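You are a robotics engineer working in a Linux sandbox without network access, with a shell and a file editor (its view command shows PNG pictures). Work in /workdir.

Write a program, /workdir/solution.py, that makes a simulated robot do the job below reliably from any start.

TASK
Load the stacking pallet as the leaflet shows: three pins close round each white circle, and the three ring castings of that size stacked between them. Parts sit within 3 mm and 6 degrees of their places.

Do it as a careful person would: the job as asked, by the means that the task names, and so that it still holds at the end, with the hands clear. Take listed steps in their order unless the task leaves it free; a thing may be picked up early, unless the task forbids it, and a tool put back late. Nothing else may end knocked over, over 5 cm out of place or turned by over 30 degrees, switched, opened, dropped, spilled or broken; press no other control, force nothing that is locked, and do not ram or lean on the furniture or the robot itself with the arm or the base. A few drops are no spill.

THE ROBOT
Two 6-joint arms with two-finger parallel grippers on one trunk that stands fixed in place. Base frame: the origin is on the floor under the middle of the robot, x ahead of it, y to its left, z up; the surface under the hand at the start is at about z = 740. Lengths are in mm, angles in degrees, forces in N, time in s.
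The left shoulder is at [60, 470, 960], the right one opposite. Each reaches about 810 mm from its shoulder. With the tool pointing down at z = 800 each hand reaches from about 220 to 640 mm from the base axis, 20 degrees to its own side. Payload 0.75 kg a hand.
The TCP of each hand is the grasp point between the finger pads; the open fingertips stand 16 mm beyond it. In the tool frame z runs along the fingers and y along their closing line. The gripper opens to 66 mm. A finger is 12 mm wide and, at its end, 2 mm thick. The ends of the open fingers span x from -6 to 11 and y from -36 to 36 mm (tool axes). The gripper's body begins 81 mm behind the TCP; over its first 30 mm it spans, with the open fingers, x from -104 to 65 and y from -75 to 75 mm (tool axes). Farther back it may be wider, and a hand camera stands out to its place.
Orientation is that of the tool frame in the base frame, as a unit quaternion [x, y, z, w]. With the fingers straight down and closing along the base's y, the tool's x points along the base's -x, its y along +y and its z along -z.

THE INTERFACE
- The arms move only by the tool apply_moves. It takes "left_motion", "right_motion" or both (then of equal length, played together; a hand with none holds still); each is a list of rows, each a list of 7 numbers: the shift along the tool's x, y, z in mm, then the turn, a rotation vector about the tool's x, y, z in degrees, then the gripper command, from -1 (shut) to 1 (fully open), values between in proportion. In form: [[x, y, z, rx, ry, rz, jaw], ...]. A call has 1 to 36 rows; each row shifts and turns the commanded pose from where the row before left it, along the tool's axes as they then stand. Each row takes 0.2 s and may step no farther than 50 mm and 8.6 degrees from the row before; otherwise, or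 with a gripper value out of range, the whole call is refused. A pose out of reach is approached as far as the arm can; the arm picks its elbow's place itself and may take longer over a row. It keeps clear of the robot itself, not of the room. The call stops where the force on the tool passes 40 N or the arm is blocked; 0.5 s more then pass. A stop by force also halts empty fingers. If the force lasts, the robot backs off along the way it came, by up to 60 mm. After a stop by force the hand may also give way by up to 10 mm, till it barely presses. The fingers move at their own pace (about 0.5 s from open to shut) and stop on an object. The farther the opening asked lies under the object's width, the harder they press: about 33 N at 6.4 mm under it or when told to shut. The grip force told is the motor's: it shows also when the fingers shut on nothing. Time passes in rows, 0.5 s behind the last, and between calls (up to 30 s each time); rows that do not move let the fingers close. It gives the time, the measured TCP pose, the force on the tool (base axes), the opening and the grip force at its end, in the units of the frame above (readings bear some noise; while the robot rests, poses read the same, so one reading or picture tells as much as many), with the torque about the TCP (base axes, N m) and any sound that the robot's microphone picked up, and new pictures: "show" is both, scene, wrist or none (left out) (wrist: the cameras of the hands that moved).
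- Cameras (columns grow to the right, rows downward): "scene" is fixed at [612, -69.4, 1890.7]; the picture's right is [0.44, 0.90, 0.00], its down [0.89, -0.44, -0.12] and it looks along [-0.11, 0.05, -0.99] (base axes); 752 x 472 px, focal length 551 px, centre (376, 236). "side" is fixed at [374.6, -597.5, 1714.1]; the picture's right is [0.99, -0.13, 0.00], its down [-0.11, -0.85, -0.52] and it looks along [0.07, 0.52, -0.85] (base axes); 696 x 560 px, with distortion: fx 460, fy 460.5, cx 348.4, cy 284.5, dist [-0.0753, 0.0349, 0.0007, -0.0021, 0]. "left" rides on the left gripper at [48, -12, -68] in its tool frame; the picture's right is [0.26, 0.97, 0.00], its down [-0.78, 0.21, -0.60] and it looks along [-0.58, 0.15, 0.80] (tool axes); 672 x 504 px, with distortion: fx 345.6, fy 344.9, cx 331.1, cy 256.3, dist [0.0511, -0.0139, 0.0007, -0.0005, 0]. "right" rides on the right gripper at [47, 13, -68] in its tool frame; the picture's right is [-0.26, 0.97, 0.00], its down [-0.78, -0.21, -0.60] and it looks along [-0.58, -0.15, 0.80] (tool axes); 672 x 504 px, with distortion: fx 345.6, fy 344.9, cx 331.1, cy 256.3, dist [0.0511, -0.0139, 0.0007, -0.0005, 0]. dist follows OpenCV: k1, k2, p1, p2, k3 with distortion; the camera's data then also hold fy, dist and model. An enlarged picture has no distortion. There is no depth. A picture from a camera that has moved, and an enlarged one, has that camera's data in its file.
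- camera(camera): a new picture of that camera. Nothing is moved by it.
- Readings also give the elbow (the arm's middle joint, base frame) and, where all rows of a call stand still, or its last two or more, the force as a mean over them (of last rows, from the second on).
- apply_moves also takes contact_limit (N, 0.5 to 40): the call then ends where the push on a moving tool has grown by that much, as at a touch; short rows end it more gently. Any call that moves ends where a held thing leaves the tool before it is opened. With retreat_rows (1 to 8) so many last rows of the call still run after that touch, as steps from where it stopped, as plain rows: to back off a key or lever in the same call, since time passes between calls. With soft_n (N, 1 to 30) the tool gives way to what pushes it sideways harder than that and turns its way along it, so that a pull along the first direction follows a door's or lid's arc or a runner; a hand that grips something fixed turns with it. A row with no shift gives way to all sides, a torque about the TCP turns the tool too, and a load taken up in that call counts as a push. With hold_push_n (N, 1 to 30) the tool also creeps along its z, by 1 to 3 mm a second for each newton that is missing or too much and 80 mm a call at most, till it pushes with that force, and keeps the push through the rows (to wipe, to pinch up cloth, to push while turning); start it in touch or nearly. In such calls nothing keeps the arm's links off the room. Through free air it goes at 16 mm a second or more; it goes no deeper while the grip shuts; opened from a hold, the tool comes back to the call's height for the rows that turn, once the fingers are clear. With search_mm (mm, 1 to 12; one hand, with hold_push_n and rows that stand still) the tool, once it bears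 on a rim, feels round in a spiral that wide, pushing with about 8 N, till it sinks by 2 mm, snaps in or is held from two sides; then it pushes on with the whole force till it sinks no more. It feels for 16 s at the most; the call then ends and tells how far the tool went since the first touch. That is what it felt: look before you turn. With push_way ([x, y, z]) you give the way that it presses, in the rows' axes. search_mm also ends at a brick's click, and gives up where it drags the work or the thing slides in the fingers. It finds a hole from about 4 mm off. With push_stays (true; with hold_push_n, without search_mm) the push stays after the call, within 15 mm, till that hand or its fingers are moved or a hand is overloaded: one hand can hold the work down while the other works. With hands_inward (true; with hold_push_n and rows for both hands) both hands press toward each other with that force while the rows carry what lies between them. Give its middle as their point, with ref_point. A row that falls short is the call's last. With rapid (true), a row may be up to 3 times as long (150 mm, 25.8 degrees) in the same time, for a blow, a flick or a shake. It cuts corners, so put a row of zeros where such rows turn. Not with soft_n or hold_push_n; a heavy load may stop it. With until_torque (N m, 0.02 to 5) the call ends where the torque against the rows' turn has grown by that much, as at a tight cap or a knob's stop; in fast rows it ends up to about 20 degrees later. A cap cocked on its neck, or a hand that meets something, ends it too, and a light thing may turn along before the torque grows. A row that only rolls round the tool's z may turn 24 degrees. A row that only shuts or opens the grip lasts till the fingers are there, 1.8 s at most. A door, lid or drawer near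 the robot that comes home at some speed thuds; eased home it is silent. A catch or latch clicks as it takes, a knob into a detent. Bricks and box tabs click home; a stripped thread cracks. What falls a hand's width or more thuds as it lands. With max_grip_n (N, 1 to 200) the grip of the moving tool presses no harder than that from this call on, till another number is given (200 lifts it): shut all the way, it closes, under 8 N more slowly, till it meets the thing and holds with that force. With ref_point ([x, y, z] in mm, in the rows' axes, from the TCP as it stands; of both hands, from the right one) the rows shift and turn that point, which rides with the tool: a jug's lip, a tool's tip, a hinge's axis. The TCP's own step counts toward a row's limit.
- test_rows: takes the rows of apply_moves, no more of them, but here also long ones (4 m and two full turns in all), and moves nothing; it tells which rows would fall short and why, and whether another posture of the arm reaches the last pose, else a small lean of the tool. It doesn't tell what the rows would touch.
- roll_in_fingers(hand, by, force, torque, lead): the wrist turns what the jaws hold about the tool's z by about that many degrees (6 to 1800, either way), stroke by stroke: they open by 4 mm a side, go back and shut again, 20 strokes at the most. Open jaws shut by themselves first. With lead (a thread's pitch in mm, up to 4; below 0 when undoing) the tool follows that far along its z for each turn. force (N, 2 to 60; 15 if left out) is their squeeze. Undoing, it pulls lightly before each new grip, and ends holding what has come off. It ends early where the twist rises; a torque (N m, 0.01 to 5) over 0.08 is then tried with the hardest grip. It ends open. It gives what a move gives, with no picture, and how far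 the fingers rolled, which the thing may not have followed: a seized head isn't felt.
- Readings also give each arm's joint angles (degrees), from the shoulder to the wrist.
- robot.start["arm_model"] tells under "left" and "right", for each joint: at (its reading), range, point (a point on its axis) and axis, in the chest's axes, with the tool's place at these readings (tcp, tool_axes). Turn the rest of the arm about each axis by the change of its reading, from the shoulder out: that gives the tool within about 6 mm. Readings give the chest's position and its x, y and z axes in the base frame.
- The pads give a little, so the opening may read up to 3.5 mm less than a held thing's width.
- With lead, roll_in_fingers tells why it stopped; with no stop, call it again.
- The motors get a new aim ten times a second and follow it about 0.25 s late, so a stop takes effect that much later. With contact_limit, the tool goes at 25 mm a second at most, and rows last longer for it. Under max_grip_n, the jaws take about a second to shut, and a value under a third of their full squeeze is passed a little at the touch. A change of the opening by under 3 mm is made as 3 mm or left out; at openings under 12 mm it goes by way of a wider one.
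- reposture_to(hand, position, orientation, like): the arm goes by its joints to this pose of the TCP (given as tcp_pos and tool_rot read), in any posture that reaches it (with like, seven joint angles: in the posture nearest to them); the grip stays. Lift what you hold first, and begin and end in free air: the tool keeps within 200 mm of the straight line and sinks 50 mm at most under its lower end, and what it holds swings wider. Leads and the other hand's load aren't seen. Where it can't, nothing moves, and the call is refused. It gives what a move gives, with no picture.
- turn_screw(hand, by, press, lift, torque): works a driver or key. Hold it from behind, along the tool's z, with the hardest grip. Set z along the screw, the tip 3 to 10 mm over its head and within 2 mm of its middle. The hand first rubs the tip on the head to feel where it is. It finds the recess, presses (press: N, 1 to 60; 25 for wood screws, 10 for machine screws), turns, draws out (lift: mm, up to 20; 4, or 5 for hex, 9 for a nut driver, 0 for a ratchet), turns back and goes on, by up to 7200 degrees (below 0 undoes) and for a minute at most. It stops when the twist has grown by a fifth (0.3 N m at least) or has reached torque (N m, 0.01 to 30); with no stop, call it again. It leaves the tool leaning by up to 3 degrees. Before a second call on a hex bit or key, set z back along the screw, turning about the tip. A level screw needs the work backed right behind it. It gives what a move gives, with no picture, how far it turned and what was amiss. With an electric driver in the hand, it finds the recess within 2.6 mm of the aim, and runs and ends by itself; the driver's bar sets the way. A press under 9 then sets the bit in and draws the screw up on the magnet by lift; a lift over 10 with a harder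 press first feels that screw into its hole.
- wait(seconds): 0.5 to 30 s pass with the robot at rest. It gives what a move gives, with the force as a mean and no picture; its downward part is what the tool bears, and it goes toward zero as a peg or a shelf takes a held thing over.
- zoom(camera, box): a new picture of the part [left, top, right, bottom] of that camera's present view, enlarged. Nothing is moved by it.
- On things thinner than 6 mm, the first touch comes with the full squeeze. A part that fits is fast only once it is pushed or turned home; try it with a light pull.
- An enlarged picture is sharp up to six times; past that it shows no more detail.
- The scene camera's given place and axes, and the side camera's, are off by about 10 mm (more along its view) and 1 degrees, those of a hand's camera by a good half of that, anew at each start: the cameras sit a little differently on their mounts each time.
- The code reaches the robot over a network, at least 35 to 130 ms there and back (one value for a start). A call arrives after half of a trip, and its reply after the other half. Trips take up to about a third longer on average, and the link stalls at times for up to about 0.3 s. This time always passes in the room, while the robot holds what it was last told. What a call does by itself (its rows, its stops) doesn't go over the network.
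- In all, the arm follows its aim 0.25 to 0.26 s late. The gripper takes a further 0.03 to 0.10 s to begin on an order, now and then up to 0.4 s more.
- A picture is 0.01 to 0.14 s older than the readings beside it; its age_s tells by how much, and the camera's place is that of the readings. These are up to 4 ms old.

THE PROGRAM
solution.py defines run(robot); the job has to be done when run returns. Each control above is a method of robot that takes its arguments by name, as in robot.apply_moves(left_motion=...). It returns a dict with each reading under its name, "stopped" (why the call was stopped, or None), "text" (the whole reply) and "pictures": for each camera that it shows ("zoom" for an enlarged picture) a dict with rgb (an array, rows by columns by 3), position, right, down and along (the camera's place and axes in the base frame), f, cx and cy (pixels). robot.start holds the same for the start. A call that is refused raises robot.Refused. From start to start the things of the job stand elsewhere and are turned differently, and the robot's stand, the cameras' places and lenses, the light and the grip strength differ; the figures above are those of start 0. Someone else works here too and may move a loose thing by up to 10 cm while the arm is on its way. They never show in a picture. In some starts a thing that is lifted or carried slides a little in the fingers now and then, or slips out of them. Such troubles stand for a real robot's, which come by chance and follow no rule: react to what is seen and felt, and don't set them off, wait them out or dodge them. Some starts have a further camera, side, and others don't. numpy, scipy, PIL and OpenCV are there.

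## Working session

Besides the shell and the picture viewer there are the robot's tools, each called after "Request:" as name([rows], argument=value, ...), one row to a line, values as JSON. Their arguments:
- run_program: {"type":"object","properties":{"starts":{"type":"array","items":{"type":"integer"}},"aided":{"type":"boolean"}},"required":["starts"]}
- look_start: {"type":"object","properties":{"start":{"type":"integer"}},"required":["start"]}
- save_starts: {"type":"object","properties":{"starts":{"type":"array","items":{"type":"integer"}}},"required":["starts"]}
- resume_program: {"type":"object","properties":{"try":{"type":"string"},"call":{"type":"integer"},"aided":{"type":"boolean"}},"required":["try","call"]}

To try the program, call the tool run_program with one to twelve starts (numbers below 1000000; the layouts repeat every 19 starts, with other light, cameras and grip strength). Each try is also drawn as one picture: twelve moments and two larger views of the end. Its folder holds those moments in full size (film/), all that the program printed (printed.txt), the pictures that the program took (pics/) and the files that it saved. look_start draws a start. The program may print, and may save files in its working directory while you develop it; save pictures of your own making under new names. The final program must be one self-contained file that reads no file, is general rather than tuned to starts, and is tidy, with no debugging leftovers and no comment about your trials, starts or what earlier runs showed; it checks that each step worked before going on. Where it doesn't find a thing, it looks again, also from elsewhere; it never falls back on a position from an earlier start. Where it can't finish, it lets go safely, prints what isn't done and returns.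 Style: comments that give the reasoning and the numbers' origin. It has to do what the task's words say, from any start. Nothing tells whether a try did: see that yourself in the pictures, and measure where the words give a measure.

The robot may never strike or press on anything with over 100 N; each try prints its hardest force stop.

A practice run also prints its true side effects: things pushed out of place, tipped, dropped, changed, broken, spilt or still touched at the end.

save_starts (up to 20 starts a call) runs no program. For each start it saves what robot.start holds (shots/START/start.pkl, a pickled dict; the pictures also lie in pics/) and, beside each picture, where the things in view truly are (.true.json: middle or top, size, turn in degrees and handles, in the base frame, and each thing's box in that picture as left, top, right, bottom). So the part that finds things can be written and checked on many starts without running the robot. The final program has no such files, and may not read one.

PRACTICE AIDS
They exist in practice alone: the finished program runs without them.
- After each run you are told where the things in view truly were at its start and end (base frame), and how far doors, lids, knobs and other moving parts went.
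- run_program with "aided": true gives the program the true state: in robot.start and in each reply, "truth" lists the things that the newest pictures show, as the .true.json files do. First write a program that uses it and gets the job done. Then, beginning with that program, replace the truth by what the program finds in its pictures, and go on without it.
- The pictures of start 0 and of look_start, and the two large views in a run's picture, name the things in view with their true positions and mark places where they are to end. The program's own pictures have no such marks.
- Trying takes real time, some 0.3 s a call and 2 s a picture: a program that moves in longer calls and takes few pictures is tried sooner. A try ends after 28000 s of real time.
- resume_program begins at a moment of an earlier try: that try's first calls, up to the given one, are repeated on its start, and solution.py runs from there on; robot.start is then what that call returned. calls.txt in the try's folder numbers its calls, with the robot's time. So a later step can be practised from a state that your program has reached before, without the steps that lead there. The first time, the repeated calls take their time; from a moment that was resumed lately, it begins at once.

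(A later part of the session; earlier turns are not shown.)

```bash
cd /workdir && cat job.py | head -520
```

```text
# ----------------------------------------------------------------------------
# The bench: what stands where, kept up to date from pictures.
# ----------------------------------------------------------------------------

# A place where a part is or is to be. Its kind, and what `at` then holds:
#   "block", "pallet": the hole's number      "free": the middle of the top (a ring, or a pin on its spigot)
#   "stack": circle and level                 "lying": the middle of a pin's top, its heading and its lean
Site = namedtuple("Site", "kind at")

HOLE_SITES = [Site("pallet", k) for k in range(len(HOLES))] + [Site("block", k) for k in range(len(BLOCK_HOLES))]

# The leaflet's order: the pins round circles 1, 2 and 3, then the large, medium and small rings.
STEPS = [(PIN, site) for site in HOLE_SITES[:9]]
STEPS += [(ring, Site("stack", (ring.size, level))) for ring in RINGS for level in range(3)]

PIN_MIDDLE = -Z * PIN_LENGTH / 2


def yaw_of(T):
    return np.arctan2(T[1, 0], T[0, 0])


def lying_site(middle, heading, lean=np.pi / 2):
    return Site("lying", (*(middle - apply(leaning(heading, lean), PIN_MIDDLE)), heading, lean))


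class Bench:
    def __init__(self, robot, arms):
        self.robot, self.arms = robot, arms
        self.pallet = self.block = None
        self.mounts = {}  # the fixed cameras' poses in the pallet's frame
        self.things = [(PIN, site) for site in HOLE_SITES if site.kind == "block"]  # (part, site) of all that isn't in a hand
        self.lost = []  # where the pins that aren't accounted for were last

    def place_of(self, site):
        """The middle of the top of a part at this site."""
        if site.kind == "block":
            return apply(self.block, BLOCK_HOLES[site.at] + Z * PIN_ABOVE)
        if site.kind == "pallet":
            return apply(self.pallet, HOLES[site.at] + Z * PIN_ABOVE)
        if site.kind == "stack":
            return apply(self.pallet, CIRCLES[site.at[0]] + Z * RING_H * (site.at[1] + 1))
        return np.array(site.at[:3])

    def pose_of(self, site):
        return shift(self.place_of(site)) @ (leaning(*site.at[3:]) if site.kind == "lying" else np.eye(4))

    def middle_of(self, site):
        """The middle of a pin at this site."""
        return apply(self.pose_of(site), PIN_MIDDLE)

    def empty_holes(self):
        return [site for site in HOLE_SITES if (PIN, site) not in self.things]

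    def floor(self, point):
        """The height of the mat, the pallet, the block or a ring under this point."""
        tops = [T[2, 3] for T, box in ((self.pallet, PALLET_BOX), (self.block, BLOCK_BOX)) if box_gap(apply(inv(T), point)[:2], box) == 0]
        tops += [self.place_of(site)[2] for part, site in self.things
                 if part is not PIN and part.bore < norm((point - self.place_of(site))[:2]) < part.radius]
        return max(tops, default=TABLE_Z)

    def ground(self, without=None):
        pins, rings = [], []
        for part, site in self.things:
            if site == without:
                continue
            if site.kind == "lying":
                pins += list(apply(self.pose_of(site), np.outer(np.arange(4, PIN_LENGTH, 7), -Z)) + Z * PIN_R)
            elif part is PIN:
                pins.append(self.place_of(site))
            else:
                rings.append((part, self.place_of(site)))
        clamps = [apply(self.pallet, corners_of([[60, y - 16], [106, y + 16]]) + Z * 14) for y in (-143, 154)]
        trunk = corners_of([[0, -800], [185, 800]]) + Z * (TABLE_Z + 180)  # with the room that the arms keep from it
        return Ground([apply(self.pallet, corners_of(PALLET_BOX)), apply(self.block, corners_of(BLOCK_BOX)), trunk, *clamps], pins, rings)

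    def set_block(self, T):
        """The block looks the same every quarter turn; its holes keep their numbers by the nearest of these."""
        yaw = yaw_of(T)
        if self.block is not None:
            yaw = yaw_of(self.block) + wrap(4 * (yaw - yaw_of(self.block))) / 4
        self.block = flat_pose(*T[:2, 3], TABLE_Z + BLOCK_H, yaw)

    def lose(self, site, message):
        """Strike off the pin at this site; the Trouble returned sets off the search for it."""
        self.things.remove((PIN, site))
        return Trouble(message, self.middle_of(site))

    def clear_for(self, arm):
        for other in self.arms:
            if other is not arm:
                other.park()

    def hide_things(self, pic, camera, but=None, nearer=False):
        """A copy of the picture without what the parts cover, save the one at this site (nearer: only pins before it)."""
        pic = pic.copy()
        reach = norm(self.place_of(but)[:2] - camera[:2, 3]) if nearer else np.inf
        for part, site in self.things:
            if site != but and not (nearer and part is not PIN) and norm(self.place_of(site)[:2] - camera[:2, 3]) - 2 * PIN_R < reach:
                for piece in part.pieces:
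                    pic.hide(apply(inv(camera) @ self.pose_of(site), piece * [1, 1, PIN_ABOVE / PIN_LENGTH if site in HOLE_SITES else 1]))
        return pic

    # -- From afar

    def zoom(self, name, pic, camera, point, half):
        """An enlarged picture that shows `half` mm round a point; None if that is out of view."""
        p = apply(inv(camera), point)
        uv, w = pic.project(p), half * pic.f[0] / p[2]
        if not pic.visible(uv, -w / 2):
            return None
        box = np.r_[np.maximum(uv - w, 0), np.minimum(uv + w, pic.size)].astype(int).tolist()
        return Picture(self.robot.zoom(camera=name, box=box)["pictures"]["zoom"])

    def fixed_camera(self, name, pic):
        """A fixed camera's true pose, from the pallet's holes and circles in an enlarged picture."""
        near = None if name in self.mounts or self.pallet is None else self.zoom(name, pic, pic.pose, self.pallet[:3, 3], 210)
        if near is not None:
            prior = inv(near.pose) @ self.pallet
            T = match_holes(near, prior, spread(2, 20), HOLES)
            if T is not None:
                fit = fit_pallet(near, T, prior, carried(inv(prior), spread(1.5, 25)), HOLES)
                print("  camera", name, fit.hits, round(fit.share, 2))  # DEV
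                if fit.hits > 100:
                    self.mounts[name] = inv(fit.pose)
        return self.pallet @ self.mounts[name] if name in self.mounts else pic.pose

    def fixed_views(self):
        """The fixed cameras' names, pictures and poses, with both arms out of the way."""
        for name in ("scene", "side"):
            if name in self.robot.start["pictures"]:
                self.clear_for(None)
                pic = Picture(self.robot.camera(camera=name)["pictures"][name])
                note("far", None, pic, camera=self.fixed_camera(name, pic), P=self.pallet)  # DEV
                yield name, pic, self.fixed_camera(name, pic)

    def far_views(self):
        """Pictures of the table, each with its camera's pose; the later ones are for what the first one misses."""
        for _, pic, camera in self.fixed_views():
            yield pic, camera
        for arm in self.arms:
            self.clear_for(arm)
            for bearing in -arm.outward * np.array([0, 25, 50]):
                place = arm.shoulder * [1, 1, 0] + around(420, bearing) + Z * (TABLE_Z + 300)
                arm.travel(pose(tool_axes(np.radians(bearing), 0.6), place))
                yield arm.look(), arm.camera

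    def locate_pallet(self):
        for pic, camera in self.far_views():
            self.pallet = find_pallet(pic, camera)
            if self.pallet is not None:
                return
        raise Trouble("the pallet is not to be seen")

    def survey(self):
        """Find the block and the loose rings anew, looking on until all are accounted for."""
        others = [(part, site) for part, site in self.things if part is PIN or site.kind == "stack"]
        stacked = [part.size for part, _ in others if part is not PIN]
        rings, block_seen = [], False
        for pic, camera in self.far_views():
            if self.arms[0].leaflet is None:
                self.arms[0].leaflet = self.arms[1].leaflet = find_leaflet(pic, camera)
            if not block_seen:
                block, score = find_block(pic, camera, [450, 0], 450, self.pallet)
                block_seen = score > 0.6
                if block_seen:
                    self.set_block(block)
            rings += [(size, p) for size, p in find_rings(pic, camera) if all(norm(p - q) > 50 for _, q in rings)]
            print("  survey", round(score, 2), [(size, *p[:2].round().tolist()) for size, p in rings])  # DEV
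            if block_seen and np.bincount(stacked + [size for size, _ in rings], minlength=3).min() >= 3:
                break
        if self.block is None:
            raise Trouble("the block with the pins is not to be seen")
        self.things = others + [(RINGS[size], Site("free", (*p[:2], TABLE_Z + RING_H))) for size, p in rings]

    # -- By the hands' cameras

    def calibrate(self, arm, anchor):
        """Find the hand's camera by the fingers, and the arm's errors by the pallet.

        anchor: first move the pallet, known to some 20 mm from afar, to where this arm finds it.
        """
        self.clear_for(arm)
        for circle, up, tilt in ((1 - arm.outward, 150, 0.3), (1, 200, 0.45), (1 - arm.outward, 110, 0.5)):
            centre = CIRCLES[int(circle)]
            place = apply(self.pallet, centre)
            heading = arm.bearing(place)
            arm.travel(pose(tool_axes(heading, tilt), place + Z * up - rot(Z * heading) @ X * 60))
            pic = Picture(self.robot.camera(camera=arm.name)["pictures"][arm.name])
            fingers = find_fingers(pic, arm.opening, arm.eye)
            if fingers.share < 0.6:
                continue
            arm.eye = fingers.pose
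            hide_fingers(pic, arm.eye, arm.opening)
            prior, doubt = inv(arm.camera) @ self.pallet, spread(3, 25)
            T = match_holes(pic, prior, doubt, HOLES)
            fit = None if T is None else fit_pallet(pic, T, prior, doubt, HOLES)
            print("first", arm.name, round(fingers.share, 2), fit and (fit.hits, round(fit.share, 2)))  # DEV
            note("first", arm, pic, P=self.pallet)  # DEV
            if fit is not None and fit.share > 0.6 and fit.hits > 120:
                if anchor:
                    self.pallet = shift((apply(arm.camera @ fit.pose, centre) - place) * [1, 1, 0]) @ self.pallet
                arm.doubt(self.pallet)
                arm.learn(self.pallet, fit)
                return
        raise Trouble("the %s hand's camera does not find its fingers and the pallet" % arm.name)

    def near_views(self, point, turns):
        """Pictures of a place by the hand that gets there most easily, turned so far from the arm's heading; each with its arm."""
        for turn in np.radians(turns):
            views = [(arm, arm.overview(point, arm.bearing(point) + turn, tilt)) for arm in self.arms for tilt in (0.15, 0.35, 0.55)]
            strains = [arm.strain(arm.to_read(T)) + arm.into_leaflet(T) + (norm(T[:3, 3] - point) - 160) / 200 for arm, T in views]
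            if min(strains) < 1.3:
                arm, T = views[np.argmin(strains)]
                self.clear_for(arm)
                arm.jaw = MAX_OPENING
                arm.travel(T)
                pic = arm.look()
                self.see_holder(arm, pic, point)
                yield arm, pic

    def see_held(self, arm, pic):
        """Measure how the part sits in the fingers."""
        fit = find_held_pin(pic, arm.eye, arm.hold) if arm.part is PIN else find_held_ring(pic, arm.eye, arm.part.size, arm.hold)
        d = difference(arm.eye @ inv(arm.hold), fit.pose)  # DEV
        print("  held", fit.hits, round(fit.share, 2), np.degrees(d[:2]), d[3:], "SLID" * int(norm(d[3:]) > 4))  # DEV
        note("held", arm, pic, hold=arm.hold, part=arm.part.name, fit=fit.pose, truth=TRUTH[0])  # DEV
        if fit.share > 0.6:
            arm.hold = inv(fit.pose) @ arm.eye

    def see_pallet(self, arm, pic):
        """Correct the arm's pose by the pallet; False if that isn't seen."""
        pic = self.hide_things(pic, arm.camera)
        for piece in arm.part.pieces if arm.part is not None else []:
            pic.hide(apply(arm.eye @ inv(arm.hold), piece))
        holes = HOLES[[site.at for site in self.empty_holes() if site.kind == "pallet"]]
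        prior, doubt = inv(arm.camera) @ self.pallet, 4 * arm.doubt(self.pallet)
        T = match_holes(pic, prior, doubt, holes)
        fit = fit_pallet(pic, prior if T is None else T, prior, doubt, holes, (14, 7, 3, 2) if T is None else (6, 3, 2))
        seen = fit.share > 0.55 and fit.hits > 25
        before = arm.tool  # DEV
        if seen:
            arm.learn(self.pallet, fit)
        d = difference(before, arm.tool)  # DEV
        print("  pallet", T is not None, fit.hits, round(fit.share, 2), np.degrees(d[:3]), d[3:])  # DEV
        note("pallet", arm, pic, P=self.pallet, hold=arm.hold, part=arm.part and arm.part.name, free=np.packbits(pic.free), prior=prior, doubt=doubt, holes=holes)  # DEV
        return seen

    def see_block(self, arm, pic, search):
        """Correct the block's pose and the arm's by the block's edges; with `search` also if it has been moved."""
        pic = self.hide_things(pic, arm.camera)
        top = corners_of(PALLET_BOX)
        pic.hide(apply(inv(arm.camera) @ self.pallet, np.vstack([top, top - Z * PALLET_H])), 8)
        loose = spread(np.array([0.05, 0.05, 2 if search else 0.3]), np.array([5, 5, 0.2]) if search else np.array([0.5, 0.5, 0.2]))
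        guess = self.block
        for _ in range(1 + search):
            prior = inv(arm.camera) @ guess
            fit = fit_block(pic, prior, prior, 4 * arm.doubt(guess) + loose, (24, 12, 5, 2.5) if search else (10, 5, 2.5))
            note("block", arm, pic, B=guess)  # DEV
            print("  block", fit.hits, round(fit.share, 2), end=" ")  # DEV
            if fit.share > 0.75 and fit.hits > (22 if search else 15):
                arm.learn(guess, fit, loose)
                old = self.block  # DEV
                self.set_block(arm.camera @ fit.pose)
                d = difference(old, self.block)  # DEV
                print(np.degrees(d[2:3]), d[3:5])  # DEV
                return True
            guess = find_block(pic, arm.camera, self.block[:3, 3], 40, self.pallet)[0]
        return False

    def see_holder(self, arm, pic, point):
        """Correct the arm's pose by the pallet and the block, where they are near this point."""
        if box_gap(apply(inv(self.pallet), point)[:2], PALLET_BOX) < 60:
            self.see_pallet(arm, pic)
        if box_gap(apply(inv(self.block), point)[:2], BLOCK_BOX) < 30:
            self.see_block(arm, pic, True)

    def see_pin(self, arm, pic, site):
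        """Whether a pin is seen standing in this hole, within 3 mm and 5 degrees."""
        prior = inv(arm.camera) @ self.pose_of(site)
        pic = self.hide_things(pic, arm.camera, site, nearer=True)
        fit = fit_pin(pic, prior, prior, spread(np.array([1, 1, 0.1]), np.array([1, 1, 3])), (8, 5, 2.5), False)
        d = difference(prior, fit.pose)
        print("  pin", fit.hits, round(fit.share, 2), np.degrees(d[:2]), d[3:])  # DEV
        note("pin", arm, pic, place=self.place_of(site))  # DEV
        return fit.share > 0.5 and norm(d[3:5]) < 3 and abs(d[5]) < 4.5 and norm(d[:2]) < np.radians(5)

    def go_by_pin(self, arm, pic, site):
        """Correct the arm's pose by the pin in this hole, where too little of the holder shows; False if no pin is seen."""
        place, play = self.pose_of(site), spread(np.array([1, 1, 0.05]), 0.7)
        prior = inv(arm.camera) @ place
        pic = self.hide_things(pic, arm.camera, site, nearer=True)
        T = search_pin(pic, prior, [1, 1, 0.1], [2.5, 2.5, 2], False).pose
        fit = fit_pin(pic, T, prior, 4 * arm.doubt(place) + play, (4, 2.5), False)
        d = difference(prior, fit.pose)  # DEV
        print("  by pin", fit.hits, round(fit.share, 2), np.degrees(d[:2]), d[3:])  # DEV
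        note("bypin", arm, pic, place=self.place_of(site))  # DEV
        seen = fit.share > 0.6 and fit.hits > 25
        if seen:
            arm.learn(place, fit, play)
        return seen

    def see_ring(self, arm, pic, part, site, search):
        """Find a loose ring again, with `search` up to 150 mm from its site; returns its new site, or None."""
        pic = self.hide_things(pic, arm.camera, site)
        place = self.pose_of(site)
        loose = spread(0.05, np.array([6, 6, 0.2]) if search else np.array([1, 1, 0.2]))
        doubt = 4 * arm.doubt(place) + loose
        guesses = [place]
        if search:
            guesses = ring_candidates(pic, arm.camera, *(np.arange(c - 190, c + 190, 2.0) for c in site.at[:2]), part.size) + guesses
        for guess in sorted(guesses, key=lambda guess: norm((guess - place)[:3, 3]) + 15 * (guess is place)):
            prior = inv(arm.camera) @ guess
            fit = fit_ring(pic, prior, part.size, prior, doubt, (16, 8, 4, 2.5))
            if fit.share > 0.6 and fit.hits > 30:
                arm.learn(guess, fit, loose)
                d = difference(place, arm.camera @ fit.pose)  # DEV
                print("  ring", fit.hits, round(fit.share, 2), np.degrees(d[:2]), d[3:])  # DEV
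                note("ring", arm, pic, size=part.size, place=(arm.camera @ fit.pose)[:3, 3])  # DEV
                return Site("free", (*(arm.camera @ fit.pose)[:2, 3], guess[2, 3]))
            print("  no ring", fit.hits, round(fit.share, 2))  # DEV
        note("noring", arm, pic, size=part.size, place=self.place_of(site))  # DEV
        return None

    def see_source(self, arm, part, site, search):
        """Find the part that is to be picked up; returns its site. search: it is not yet known to within 3 mm."""
        pic = arm.look()
        if site in HOLE_SITES:
            holder_seen = self.see_block(arm, pic, search) if site.kind == "block" else self.see_pallet(arm, pic)
            if search and not holder_seen:
                raise Trouble("the %s is not where it was" % site.kind)
            seen = site if search or holder_seen and self.see_pin(arm, pic, site) or self.go_by_pin(arm, pic, site) else None
        elif part is PIN:
            self.see_holder(arm, pic, self.place_of(site))
            seen = self.see_loose_pin(arm, pic, site, search)
        else:
            seen = self.see_ring(arm, pic, part, site, search)
        if seen is None:
            message = "the %s is not where it was" % part.name
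            raise self.lose(site, message) if part is PIN else Trouble(message)
        self.things[self.things.index((part, site))] = (part, seen)
        return seen

    def views_of(self, arm, site):
        """Pictures of a site on the pallet, from where this hand is and then from other sides; each with its arm."""
        pic = arm.look()
        self.see_pallet(arm, pic)
        return chain([(arm, pic)], self.near_views(self.place_of(site), (0, 40)))

    def see_stacked(self, views, part, site):
        """How far to the side of its place a stacked ring lies; None if no view shows it level and at its height."""
        for arm, pic in views:
            prior = inv(arm.camera) @ self.pose_of(site)
            pic = self.hide_things(pic, arm.camera, site, nearer=True)
            fit = find_stacked_ring(pic, prior, part.size)
            d = difference(prior, fit.pose)
            print("  placed", fit.hits, round(fit.share, 2), np.degrees(d[:2]), d[3:])  # DEV
            note("placed", arm, pic, part=part.name, place=self.place_of(site), P=self.pallet, free=np.packbits(pic.free))  # DEV
            if fit.share > 0.6 and fit.hits > 25 and abs(d[5]) < 3 and norm(d[:2]) < np.radians(4):
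                return d[3:] * [1, 1, 0]
        return None

    # -- Pins that have fallen: they end in a hole, standing on their spigot, or lying.

    def grounded(self, point, camera, height):
        """A picture tells a pin's distance only to 4 mm: slide its point along the line of sight to this height over the floor."""
        sight = point - camera[:3, 3]
        return point + sight * (self.floor(point) + height - point[2]) / sight[2]

    def standing_site(self, top, camera):
        sunk = self.grounded(top, camera, PIN_ABOVE)
        for site in self.empty_holes():
            if norm(self.place_of(site) - sunk) < 5 and top[2] < sunk[2] + SPIGOT_LENGTH / 2:
                return site
        return Site("free", tuple(self.grounded(top, camera, PIN_LENGTH)))

    def fallen_site(self, T, camera):
        middle, heading, lean = apply(T, PIN_MIDDLE), np.arctan2(T[1, 2], T[0, 2]), np.arccos(T[2, 2])
        # With an end on the lowest edge about, a ring's, it leans by 13 degrees at least.
        if abs(lean - np.pi / 2) < np.radians(9):
            return lying_site(self.grounded(middle, camera, PIN_R), heading)
        end = apply(T, 2 * PIN_MIDDLE * (lean < np.pi / 2))
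        return lying_site(middle + self.grounded(end, camera, SPIGOT_R) - end, heading, lean)

    def search_lying(self, pic, camera, site):
        """Fit a pin that lies about here, either way round: flat, or leaning if there is an edge under it."""
        middle, heading = self.middle_of(site), site.at[3]
        floors = [self.floor(middle + around(r, np.degrees(heading))) for r in range(-42, 43, 7)]
        fits = []
        for slope in np.radians([0, 22, -22, 45, -45] if max(floors) > min(floors) else [0]):
            z = min(floors) + SPIGOT_R + abs(np.sin(slope)) * PIN_LENGTH / 2 if slope else self.floor(middle) + PIN_R
            for lean in (np.pi / 2 + slope, -np.pi / 2 + slope):
                prior = inv(camera) @ self.pose_of(lying_site(np.r_[middle[:2], z], heading, lean))
                fit = search_pin(pic, prior, [5, 7 if slope else 0.7, 0.1], [4, 7, 6], True)
                print("    slope %.0f" % np.degrees(slope), fit.hits, round(fit.share, 2), "%.0f" % np.degrees(np.arccos((camera @ fit.pose)[2, 2])))  # DEV
                fits.append((fit.hits - 5 * bool(slope), fit))
        return max(fits, key=lambda fit: fit[0])[1]

    def see_loose_pin(self, arm, pic, site, search):
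        """Find a pin again that is in no hole; returns its new site, or None."""
        pic = self.hide_things(pic, arm.camera, site)
        prior = inv(arm.camera) @ self.pose_of(site)
        if site.kind == "free":
            fit = search_pin(pic, prior, [1, 1, 0.1], [5, 5, 2] if search else [2.5, 2.5, 2], False)
        elif search:
            fit = self.search_lying(pic, arm.camera, site)
        else:
            fit = search_pin(pic, prior, [2, 0.7 if site.at[4] == np.pi / 2 else 3, 0.1], [3, 3, 3], True)
        T = arm.camera @ fit.pose
        print("  loose", site.kind, fit.hits, round(fit.share, 2), T[:3, 3], T[:3, 3] - self.place_of(site), "lean %.0f" % np.degrees(np.arccos(T[2, 2])))  # DEV
        note("loose", arm, pic, site=tuple(site), fit=fit.pose, search=search, P=self.pallet, B=self.block, truth=TRUTH[0], free=np.packbits(pic.free))  # DEV
        if site.kind == "lying":
            return self.fallen_site(T, arm.camera) if fit.share > 0.55 and fit.hits > 25 else None
        top = self.grounded(T[:3, 3], arm.camera, PIN_LENGTH)
        return Site("free", tuple(top)) if fit.share > 0.66 and fit.hits > 20 and abs(top[2] - T[2, 3]) < 7 else None

    def near_guesses(self, points):
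        """From afar a standing pin is only a speck, so a hand's camera looks for it, some 70 mm round each point."""
        for point in points:
            for arm, pic in self.near_views(np.r_[point[:2], PINS_TOP_Z - 30], (0, 50, -50)):
                pic, camera = self.hide_things(pic, arm.camera), arm.camera
                top = np.r_[point[:2], PINS_TOP_Z + 4]  # amid the heights that its top may have
                fit = max((search_pin(pic, inv(camera) @ shift(top + offset), [1, 1, 0.1], [20, 20, 9], False)
                           for offset in [0 * X, *around(45, range(0, 360, 60))]), key=lambda fit: fit.hits * fit.share)
                print("  standing?", fit.hits, round(fit.share, 2), (camera @ fit.pose)[:3, 3])  # DEV
                note("standing", arm, pic, top=top, fit=fit.pose, truth=TRUTH[0], free=np.packbits(pic.free))  # DEV
                guesses = [(fit.share, self.standing_site((camera @ fit.pose)[:3, 3], camera))] * (fit.share > 0.66 and fit.hits > 20)
                guesses += [(fit.share, self.fallen_site(fit.pose, camera)) for fit in find_lying_pins(pic, camera, point, self.floor)]
                yield from [site for _, site in sorted(guesses, reverse=True)[:2]]

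    def far_guesses(self, points):
        """The fixed cameras show a lying pin in an enlarged picture of 160 mm round each point."""
        for name, pic, camera in self.fixed_views():
            for point in points:
                self.clear_for(None)
                near = self.zoom(name, pic, camera, np.r_[point[:2], TABLE_Z], 160)
                if near is not None:
                    fits = find_lying_pins(self.hide_things(near, camera), camera, point, self.floor)
                    note("lying", None, near, camera=camera, point=point, truth=TRUTH[0], P=self.pallet, B=self.block)  # DEV
                    yield from [self.fallen_site(fit.pose, camera) for fit in fits[:2]]

    def confirmed(self, guess):
        """The site of the pin that a hand's camera, looking from another side, finds at this guess; or None."""
        middle = self.middle_of(guess)
        for arm, pic in self.near_views(middle, (25, -25)):
            if guess in HOLE_SITES and self.see_pin(arm, self.hide_things(pic, arm.camera), guess):
                return guess
            site = None if guess in HOLE_SITES else self.see_loose_pin(arm, pic, guess, True)
            if site is not None and norm(self.middle_of(site) - middle) < (25 if site.kind == "lying" else 9):
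                return site
        return None

    def find_lost_pins(self):
        """Look where they were last, then all over the table: a pin that lies may roll far."""
        table = [np.array([x, y, TABLE_Z]) for x in range(300, 900, 220) for y in range(-550, 551, 220)]
        table.sort(key=lambda point: norm(point - self.lost[-1]))
        holders = [self.block[:3, 3], *apply(self.pallet, CIRCLES)]
        for guess in chain(self.far_guesses(self.lost), self.near_guesses(self.lost), self.far_guesses(table), self.near_guesses(holders)):
            # A picture may show a pin once more that has been found since it was taken.
            if any(norm(self.middle_of(guess) - self.middle_of(site)) < 10 for part, site in self.things if part is PIN):
                continue
            site = self.confirmed(guess)
            print("GUESS", guess.kind, np.array(guess.at), "->", site and (site.kind, np.array(site.at)))  # DEV
            if site is not None:
                self.things.append((PIN, site))
                self.lost = sorted(self.lost, key=lambda point: norm(point - self.place_of(site)))[1:]
                if not self.lost:
                    return


# ----------------------------------------------------------------------------
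# The job
# ----------------------------------------------------------------------------

Move = namedtuple("Move", "cost arm hold source target")

RELAY_COST = 2.0  # of setting a part down on the way for the other hand or another hold, in a stance's terms
MOST_MOVES, MOST_SETBACKS = 24, 11  # in one step; a fallen pin takes up to four moves


class Job:
    def __init__(self, robot):
        self.arms = [Arm(robot, "left"), Arm(robot, "right")]
        self.bench = Bench(robot, self.arms)
        self.setbacks = 0  # in the present step

    # -- Planning

    def lying_pose(self, site, hold):
        """A lying pin's pose, rolled so that this hold comes from above."""
        return self.bench.pose_of(site) @ flat_pose(0, 0, 0, np.pi * (tilt_of(hold) < 0))

    def gap(self, site, picking):
        if site.kind == "stack":
            return RELEASE_GAP + 2 * picking
        return LYING_GAP if site.kind == "lying" else PICK_GAP if picking or site.kind == "free" else RELEASE_GAP

    def stance(self, arm, ground, part, hold, site, picking, most_strain):
        openings = (part.opening(hold), part.opening(hold, self.gap(site, picking)))
        # Beside what is laid on the mat the fingertips may touch first.
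        may_drop = 5.0 * (not picking and (part is not PIN or site.kind == "lying"))
        if site.kind == "stack":
            # Between the pins the fingers may not get right down: a ring is let fall the rest, or taken by its upper half.
            may_drop = 9.0 if picking else 20.0
        place = self.lying_pose(site, hold) if site.kind == "lying" else self.bench.place_of(site)
        return best_stance(arm, ground, hold, place, openings, may_drop, most_strain, max(self.setbacks - 1, 0))

    def costs(self, part, holds, site, picking):
        """The cost of a stance at this site, for each arm and each hold."""
        ground = self.bench.ground(site)
        # Only after a setback is an arm taken to the very end of its reach.
        most_strain = 1.38 if self.setbacks else 1.3
        return np.array([[self.stance(arm, ground, part, hold, site, picking, most_strain).cost for hold, _ in holds] for arm in self.arms])

    def spots(self, radius, near, count):
        """So many places on the mat with this much room, the nearest to a point first, well within an arm's reach."""
        ground, found = self.bench.ground(), []
        grid = [np.array([x, y, TABLE_Z]) for x in range(280, 660, 25) for y in range(-500, 501, 25)]
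```

```bash
cd /workdir && sed -n 520,900p job.py
```

```text
        grid = [np.array([x, y, TABLE_Z]) for x in range(280, 660, 25) for y in range(-500, 501, 25)]
        for spot in sorted(grid, key=lambda spot: norm(spot - near)):
            in_reach = any(380 < norm((spot - arm.shoulder)[:2]) < 640 for arm in self.arms)
            if len(found) < count and in_reach and all(norm(spot - other) > 60 for other in found) and ground.is_free(spot[:2], radius):
                found.append(spot)
        return found

    def rests(self, part):
        """Where a part can wait between the arms: a pin in a spare hole, a ring on the mat in front of the pallet."""
        if part is PIN:
            return [site for site in self.bench.empty_holes() if site.kind == "pallet" and (PIN, site) not in STEPS]
        return [Site("free", tuple(spot + Z * RING_H)) for spot in self.spots(part.radius + 10, apply(self.bench.pallet, -X * 150), 8)]

    def mat_rests(self, near):
        """Where a pin can be stood on the mat, and where and which way it can be laid down."""
        spots = self.spots(50, near, 8)
        return ([Site("free", tuple(spot + Z * PIN_LENGTH)) for spot in spots],
                [lying_site(spot + Z * PIN_R, heading) for spot in spots[:4] for heading in np.radians(np.arange(0, 360, 45))])

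    def route(self, part, holds, sources, targets, rests):
        """The first move on the easiest way from any source to any target, straight or by one of the rests, with the whole way's cost."""
        own = np.array([cost for _, cost in holds])

        def cheapest(taking, putting):
            moves = [Move(np.inf, None, None, None, None)]
            for (source, first), (target, second) in product(taking.items(), putting.items()):
                cost = first + second + own
                arm, hold = np.unravel_index(cost.argmin(), cost.shape)
                moves.append(Move(cost[arm, hold], self.arms[arm], holds[hold][0], source, target))
            return min(moves, key=lambda move: move.cost)

        taking = {site: self.costs(part, holds, site, True) for site in sources}
        if all(np.isinf(cost).all() for cost in taking.values()):
            return cheapest({}, {})
        placing = {site: self.costs(part, holds, site, False) for site in targets}
        move = cheapest(taking, placing)
        for rest in rests if move.cost > RELAY_COST + 1 else []:
            there = {rest: self.costs(part, holds, rest, True)}
            first = cheapest(taking, there)
            whole = first.cost + RELAY_COST + cheapest(there, placing).cost
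            if whole < move.cost:
                move = first._replace(cost=whole)
        return move

    def options(self, part, target):
        """Moves toward having such a part at the target: first to stand up what lies, then with what is on its way, then with the rest."""
        sites = [site for thing, site in self.bench.things if thing is part and (thing, site) not in STEPS]
        for site in sites:
            if site.kind == "lying":
                yield self.route(PIN, LYING_HOLDS, [site], *self.mat_rests(self.bench.place_of(site)))
        for kind in ("free", "pallet", "block"):
            yield self.route(part, part.holds, [site for site in sites if site.kind == kind], [target], self.rests(part))

    def next_move(self, part, target):
        for move in self.options(part, target):
            if np.isfinite(move.cost):
                print("plan", part.name, target.at, "cost %.1f" % move.cost, move.arm.name, "tilt %.0f" % np.degrees(tilt_of(move.hold)), "depth %.0f" % -apply(move.hold, GRIP_POINT)[2], move.source.kind, np.array(move.source.at), "->", move.target.kind, np.array(move.target.at))  # DEV
                return move
        self.setbacks += 3  # this is worth fewer tries than other troubles
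        raise Trouble("no %s is to be seen that a hand has room and reach to bring to its place" % part.name)

    def turned(self, arm, part, hold, site, picking):
        """The part's pose at the site, turned to the arm's best heading; and how far above it the hand must stop."""
        stance = self.stance(arm, self.bench.ground(site), part, hold, site, picking, 1.45)
        if np.isinf(stance.cost):
            raise Trouble("the %s hand has no room or reach for the %s" % (arm.name, part.name))
        return stance.place, stance.drop

    # -- Handling

    def pick(self, arm, part, hold, site):
        """Take the part up; False if it has been moved so far that the plan is to be made anew."""
        bench = self.bench
        bench.clear_for(arm)
        arm.jaw = MAX_OPENING
        place = self.turned(arm, part, hold, site, True)[0]
        arm.travel(arm.overview(bench.block[:3, 3], yaw_of(place), min(tilt_of(hold), 0.45)) if site.kind == "block" else arm.backed(place @ hold))
        site = bench.see_source(arm, part, site, True)
        if norm(bench.place_of(site) - place[:3, 3]) > 30:
            return False

        # Look again from just above: the arm's errors change over the last hand's width.
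        arm.jaw = part.opening(hold, self.gap(site, True))
        place = self.turned(arm, part, hold, site, True)[0]
        arm.travel(shift(Z * (34 if part is PIN else 26)) @ place @ hold)
        site = bench.see_source(arm, part, site, False)
        place = self.lying_pose(site, hold) if site.kind == "lying" else pose(place[:3, :3], bench.place_of(site))
        # The arm's height is unsure by 3 mm, so for what lies flat the fingertips go down until they rest lightly beside it.
        if site.kind == "lying" and site.at[4] == np.pi / 2:
            arm.settle(shift(Z * 7) @ place @ hold, GRIP_POINT, 1.5, 8, 3)
            arm.touch_down(place @ hold)
        elif part is PIN:
            arm.settle(place @ hold, GRIP_POINT, 1.0, 8)
        else:
            # With only 3 mm to spare on either side, fingers that span the ring come in along their length.
            arm.settle(shift(Z * 7) @ place @ hold if part.by_wall(hold) else place @ hold @ shift(-Z * 18), GRIP_POINT, 1.5, 8, 3)
            arm.line(shift(-Z * 3) @ place @ hold, 4, free=False)
        self.close_on(arm, part, hold, site, place)

        gripped = arm.tool
        arm.line(shift(Z * 30) @ gripped, 6, free=False)
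        print("  lifted", arm.opening, arm.tool[:3, 3] - gripped[:3, 3])  # DEV
        if arm.tool[2, 3] < gripped[2, 3] + 15:
            # A pin that cants in its hole only wedges harder when pulled.
            arm.line(shift(-Z * 3) @ gripped, 4, free=False)
            self.release(arm, site)
            raise Trouble("the %s sticks" % part.name)
        arm.retrim()
        bench.see_held(arm, arm.look())
        dev_drop(self, arm)  # DEV
        return True

    def close_on(self, arm, part, hold, site, place):
        print("  grip at", place[:3, :3].T @ arm.offset(place @ hold, GRIP_POINT))  # DEV
        arm.grip(0)
        if abs(arm.opening - part.opening(hold)) > 5:
            print("  opening", arm.opening)  # DEV
            arm.grip(part.opening(hold, self.gap(site, True)))
            message = "the fingers did not close on the %s" % part.name
            raise self.bench.lose(site, message) if part is PIN else Trouble(message)
        self.bench.things.remove((part, site))
        arm.part, arm.hold = part, inv(place) @ arm.tool
        # Closing has drawn hand and part together along the closing line. It also swings a ring that is
        # held by its curved wall, until the pads lie on its diameter (measured: to within 1 mm of this).
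        pads = apply(arm.hold, GRIP_POINT)
        arm.hold[1, 3] += apply(hold, GRIP_POINT)[1] - pads[1]
        if part.by_wall(hold):
            arm.hold[0, 3] += 3.5 * tilt_of(hold) - 0.6 - pads[0]

    def sight(self, arm):
        """Measure the held part and the pallet in one picture."""
        pic = arm.look()
        self.bench.see_held(arm, pic)
        self.bench.see_pallet(arm, pic)

    def bottom(self, arm, place):
        """Where the middle of the held part's underside is, from where it would be at this place."""
        return arm.offset(place @ arm.hold, apply(inv(arm.hold), -Z * arm.part.height))

    def hover(self, arm, place, up):
        arm.settle(shift(Z * up) @ place @ arm.hold, apply(inv(arm.hold), -Z * arm.part.height), 1.2, 4, 3)

    def slide(self, arm, place, command, wanted):
        """Slide the lightly touching part toward `wanted` (mm from the place); returns the new command (likewise)."""
        step = 0.8 * (wanted - self.bottom(arm, place)) * [1, 1, 0]
        goal = np.r_[np.clip((command + step)[:2], -8, 8), command[2]]
        arm.follow([arm.to_read(shift(at) @ place @ arm.hold) for at in np.linspace(command, goal, 4)], free=False)
        return goal

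    def insert_pin(self, arm, place):
        """Feel the spigot into the hole below and push the pin home; True if it went in.

        The hole takes the spigot from about 1.2 mm off and the joints' friction makes the hand wander as much.
        So the spigot is set down lightly (8 mm of the soft arm's command are about 3 N) and slid over the hole.
        """
        mouth = shift(Z * SPIGOT_LENGTH) @ place
        self.hover(arm, mouth, 5)
        # Pressing down makes the arm creep forward by about a millimetre.
        command = -0.8 * place[:3, 0] - 8.5 * Z
        arm.line(shift(command) @ mouth @ arm.hold, 3, free=False)
        for step in range(12):
            now = self.bottom(arm, mouth)
            print("  feel", place[:3, :3].T @ now)  # DEV
            if now[2] > 4:
                return False  # it touched too early: it has slid in the fingers, or stands on something
            # On the hole's chamfer the spigot reads down to 2.8 mm deep. The full push comes only once it goes on sinking.
            if now[2] < -3.3:
                arm.line(shift([*now[:2] / 2, -14]) @ mouth @ arm.hold, 4, free=False)
                print("  push", place[:3, :3].T @ self.bottom(arm, mouth))  # DEV
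                if self.bottom(arm, mouth)[2] < -7:
                    arm.line(shift([*now[:2] / 2, -5]) @ place @ arm.hold, 4, free=False)
                    print("  home", place[:3, :3].T @ self.bottom(arm, mouth))  # DEV
                    return self.bottom(arm, mouth)[2] < -10
            # Aim at the middle first, then on a widening spiral round it.
            command = self.slide(arm, mouth, command, around(0.3 * step, 137.5 * step))
        return False

    def stack_ring(self, arm, place, drop):
        """Lower the ring between the pins, whose cones guide it from 4 mm off, and centre it; True if it went down."""
        mouth = pose(place[:3, :3], [*place[:2, 3], PINS_TOP_Z + RING_H])
        self.hover(arm, mouth, 6)
        print("  over", place[:3, :3].T @ self.bottom(arm, mouth))  # DEV
        arm.line(shift(-Z * 12) @ mouth @ arm.hold, 3, free=False)
        print("  cones", place[:3, :3].T @ self.bottom(arm, mouth))  # DEV
        if self.bottom(arm, mouth)[2] > -4:
            return False
        command = Z * (drop if drop > 2 else -4)
        for _ in range(2):
            arm.line(shift(command) @ place @ arm.hold, 4, free=False)
            print("  down", place[:3, :3].T @ self.bottom(arm, place), round(drop, 1))  # DEV
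            if self.bottom(arm, place)[2] < drop + 3:
                break
            command = command - Z * 5
        else:
            return False
        self.centre(arm, place, command)
        return True

    def centre(self, arm, place, command):
        """Slide the ring to the middle: toward the gaps between the pins it has more play than the 3 mm allowed."""
        for _ in range(5):
            if norm(self.bottom(arm, place)[:2]) < 0.9:
                break
            command = self.slide(arm, place, command, np.zeros(3))
            print("  centre", place[:3, :3].T @ self.bottom(arm, place))  # DEV
        print("  let go", self.bottom(arm, place), command)  # DEV

    def release(self, arm, site):
        self.bench.things.append((arm.part, site))
        before = arm.tool  # DEV
        arm.let_go(arm.part.opening(arm.hold, self.gap(site, False)))
        print("  sprang", arm.offset(before, GRIP_POINT))  # DEV
        arm.line(arm.raised(arm.tool), 10)

    def true_up(self, arm, part, site):
        """Check a stacked ring, and centre it again if letting go has nudged it. The picture tells its place to 0.7 mm."""
        bench = self.bench
        for allowed in (2.0, 2.0, 2.3, 2.6, np.inf):
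            off = bench.see_stacked(bench.views_of(arm, site), part, site)
            if off is None:
                # It was felt to go down between the pins, so it is there unless it shows elsewhere.
                print("NOT SEEN IN PLACE")  # DEV
                bench.survey()
                if sum(thing is part for thing, _ in bench.things) > 3:
                    bench.things.remove((part, site))
                    raise Trouble("the %s is not between its pins" % part.name)
                return
            if norm(off) < allowed:
                break
            move = self.route(part, [entry for entry in part.holds if part.by_wall(entry[0])], [site], [site], [])
            print("RECENTRE", part.name, site.at, off, "cost %.1f" % move.cost)  # DEV
            if np.isinf(move.cost):
                break
            arm = move.arm
            self.shift_ring(arm, part, move.hold, site, off)
        if norm(off) > 3:
            print("Not done: a %s lies %.1f mm from its place" % (part.name, norm(off)))

    def shift_ring(self, arm, part, hold, site, off):
        """Take a stacked ring by its wall, `off` from its place, and slide it there without lifting it."""
        bench = self.bench
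        bench.clear_for(arm)
        arm.jaw = part.opening(hold, self.gap(site, True))
        place, drop = self.turned(arm, part, hold, site, True)
        for T in (arm.backed(place @ hold), shift(Z * (drop + 26)) @ place @ hold):
            arm.travel(T)
            pic = arm.look()
            bench.see_pallet(arm, pic)
        # Seen from here, the arm's own error drops out.
        seen = bench.see_stacked([(arm, pic)], part, site)
        lies = shift(off if seen is None else seen) @ place
        arm.settle(shift(Z * (RING_H + 2)) @ lies @ hold, GRIP_POINT, 1.0, 4)
        arm.line(shift(Z * max(drop, 4)) @ lies @ hold, 3, free=False)
        self.close_on(arm, part, hold, site, lies)
        self.centre(arm, place, self.bottom(arm, place) * [1, 1, 0] - Z * 4)
        self.release(arm, site)

    def set_down(self, arm, site):
        """Set the part down on the mat. That it is there is checked as it is picked up again."""
        arm.travel(shift(Z * 25) @ self.turned(arm, arm.part, arm.hold, site, False)[0] @ arm.hold)
        self.bench.see_held(arm, arm.look())
        place = self.turned(arm, arm.part, arm.hold, site, False)[0]
        self.hover(arm, place, 10)
        arm.touch_down(place @ arm.hold)
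        dev_truth(self, arm)  # DEV
        self.release(arm, site)

    def put(self, arm, site):
        """Bring the held part to a site."""
        if site.kind in ("free", "lying"):
            return self.set_down(arm, site)
        part = arm.part
        place, drop = self.turned(arm, part, arm.hold, site, False)
        # A ring hides much of the pallet; from higher up more of it shows.
        arm.travel(shift(Z * 50 * (part is not PIN)) @ arm.backed(place @ arm.hold))
        self.sight(arm)
        for _ in range(4):
            place, drop = self.turned(arm, part, arm.hold, site, False)
            up = SPIGOT_LENGTH + 12 if part is PIN else PINS_TOP_Z + RING_H + 12 - place[2, 3]
            arm.travel(shift(Z * up) @ place @ arm.hold)
            self.sight(arm)
            if self.insert_pin(arm, place) if part is PIN else self.stack_ring(arm, place, drop):
                break
            print("RETRY")  # DEV
            arm.line(shift(Z * up) @ place @ arm.hold, 6)
            self.sight(arm)
        else:
            raise Trouble("the %s does not go into its place" % part.name)
        self.release(arm, site)
        if part is not PIN:
            self.true_up(arm, part, site)
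        elif not any(self.bench.see_pin(*view, site) for view in self.bench.views_of(arm, site)):
            raise self.bench.lose(site, "the pin does not stand in its hole")

    def unload(self, arm):
        """Set down what the hand holds, at the easiest rest."""
        ground, here = self.bench.ground(), arm.tool[:3, 3]
        rests = {site: 0.0 for site in self.rests(arm.part)}
        if arm.part is PIN:
            for extra, sites in zip((3.0, 6.0), self.mat_rests(here)):
                rests.update(dict.fromkeys(sites, extra))
        for site in rests:
            rests[site] += self.stance(arm, ground, arm.part, arm.hold, site, False, 1.45).cost
        site = min(rests, key=rests.get)
        print("unload", site.kind, np.array(site.at))  # DEV
        self.put(arm, site)

    def recover(self):
        """Empty the hands and find everything anew."""
        for arm in self.arms:
            if arm.part is not None:
                self.unload(arm)
        self.bench.survey()
        if self.bench.lost:
            self.bench.find_lost_pins()

    def fill(self, part, target):
        """One step of the leaflet: bring such a part to the target."""
        self.setbacks, upset = 0, False
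        for _ in range(MOST_MOVES):
            try:
                if upset:
                    self.recover()
                    upset = False
                if (part, target) in self.bench.things:
                    return
                move = self.next_move(part, target)
                if self.pick(move.arm, part, move.hold, move.source):
                    self.put(move.arm, move.target)
            except Trouble as trouble:
                print("Setback:", trouble)
                self.setbacks, upset = self.setbacks + 1, True
                if trouble.lost_at is not None:
                    self.bench.lost.append(trouble.lost_at)
                if self.setbacks > MOST_SETBACKS:
                    break
        raise Trouble("no %s came to its place" % part.name)

    def work(self):
        self.bench.locate_pallet()
        for arm in self.arms:
            self.bench.calibrate(arm, arm is self.arms[0])
        self.bench.survey()
        for part, target in STEPS:
            self.fill(part, target)

    def lay_down_here(self, arm):
        """The last resort for a part that has found no rest: lower it until it bears on something, and only then open."""
        start = arm.tool
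        for depth in np.arange(8, arm.lowest(start) - TABLE_Z + 24, 8):
            arm.line(shift(-Z * depth) @ start, 4, free=False)
            if arm.tool[2, 3] - start[2, 3] + depth > 8:
                break
        arm.let_go(arm.part.opening(arm.hold, RELEASE_GAP))

    def finish(self):
        """Empty the hands, take them clear of the work, and tell what is not done."""
        for arm in self.arms:
            for action in (self.unload, self.lay_down_here):
                with suppress(Trouble):
                    if arm.part is not None:
                        action(arm)
            # A stop on the way up leaves the arm backed off, so a second try starts from free air.
            for _ in range(2):
                with suppress(Trouble):
                    arm.park()
        for part, site in STEPS:
            if (part, site) not in self.bench.things:
                print("Not done: a %s is missing at circle %d" % (part.name, 1 + (site.at // 3 if part is PIN else site.at[0])))


def run(robot):
    dev_start(robot)  # DEV
    job = Job(robot)
    try:
        job.work()
    except Trouble as trouble:
        print("Stopped:", trouble)
    job.finish()
    print("END", sum(step in job.bench.things for step in STEPS))  # DEV
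```

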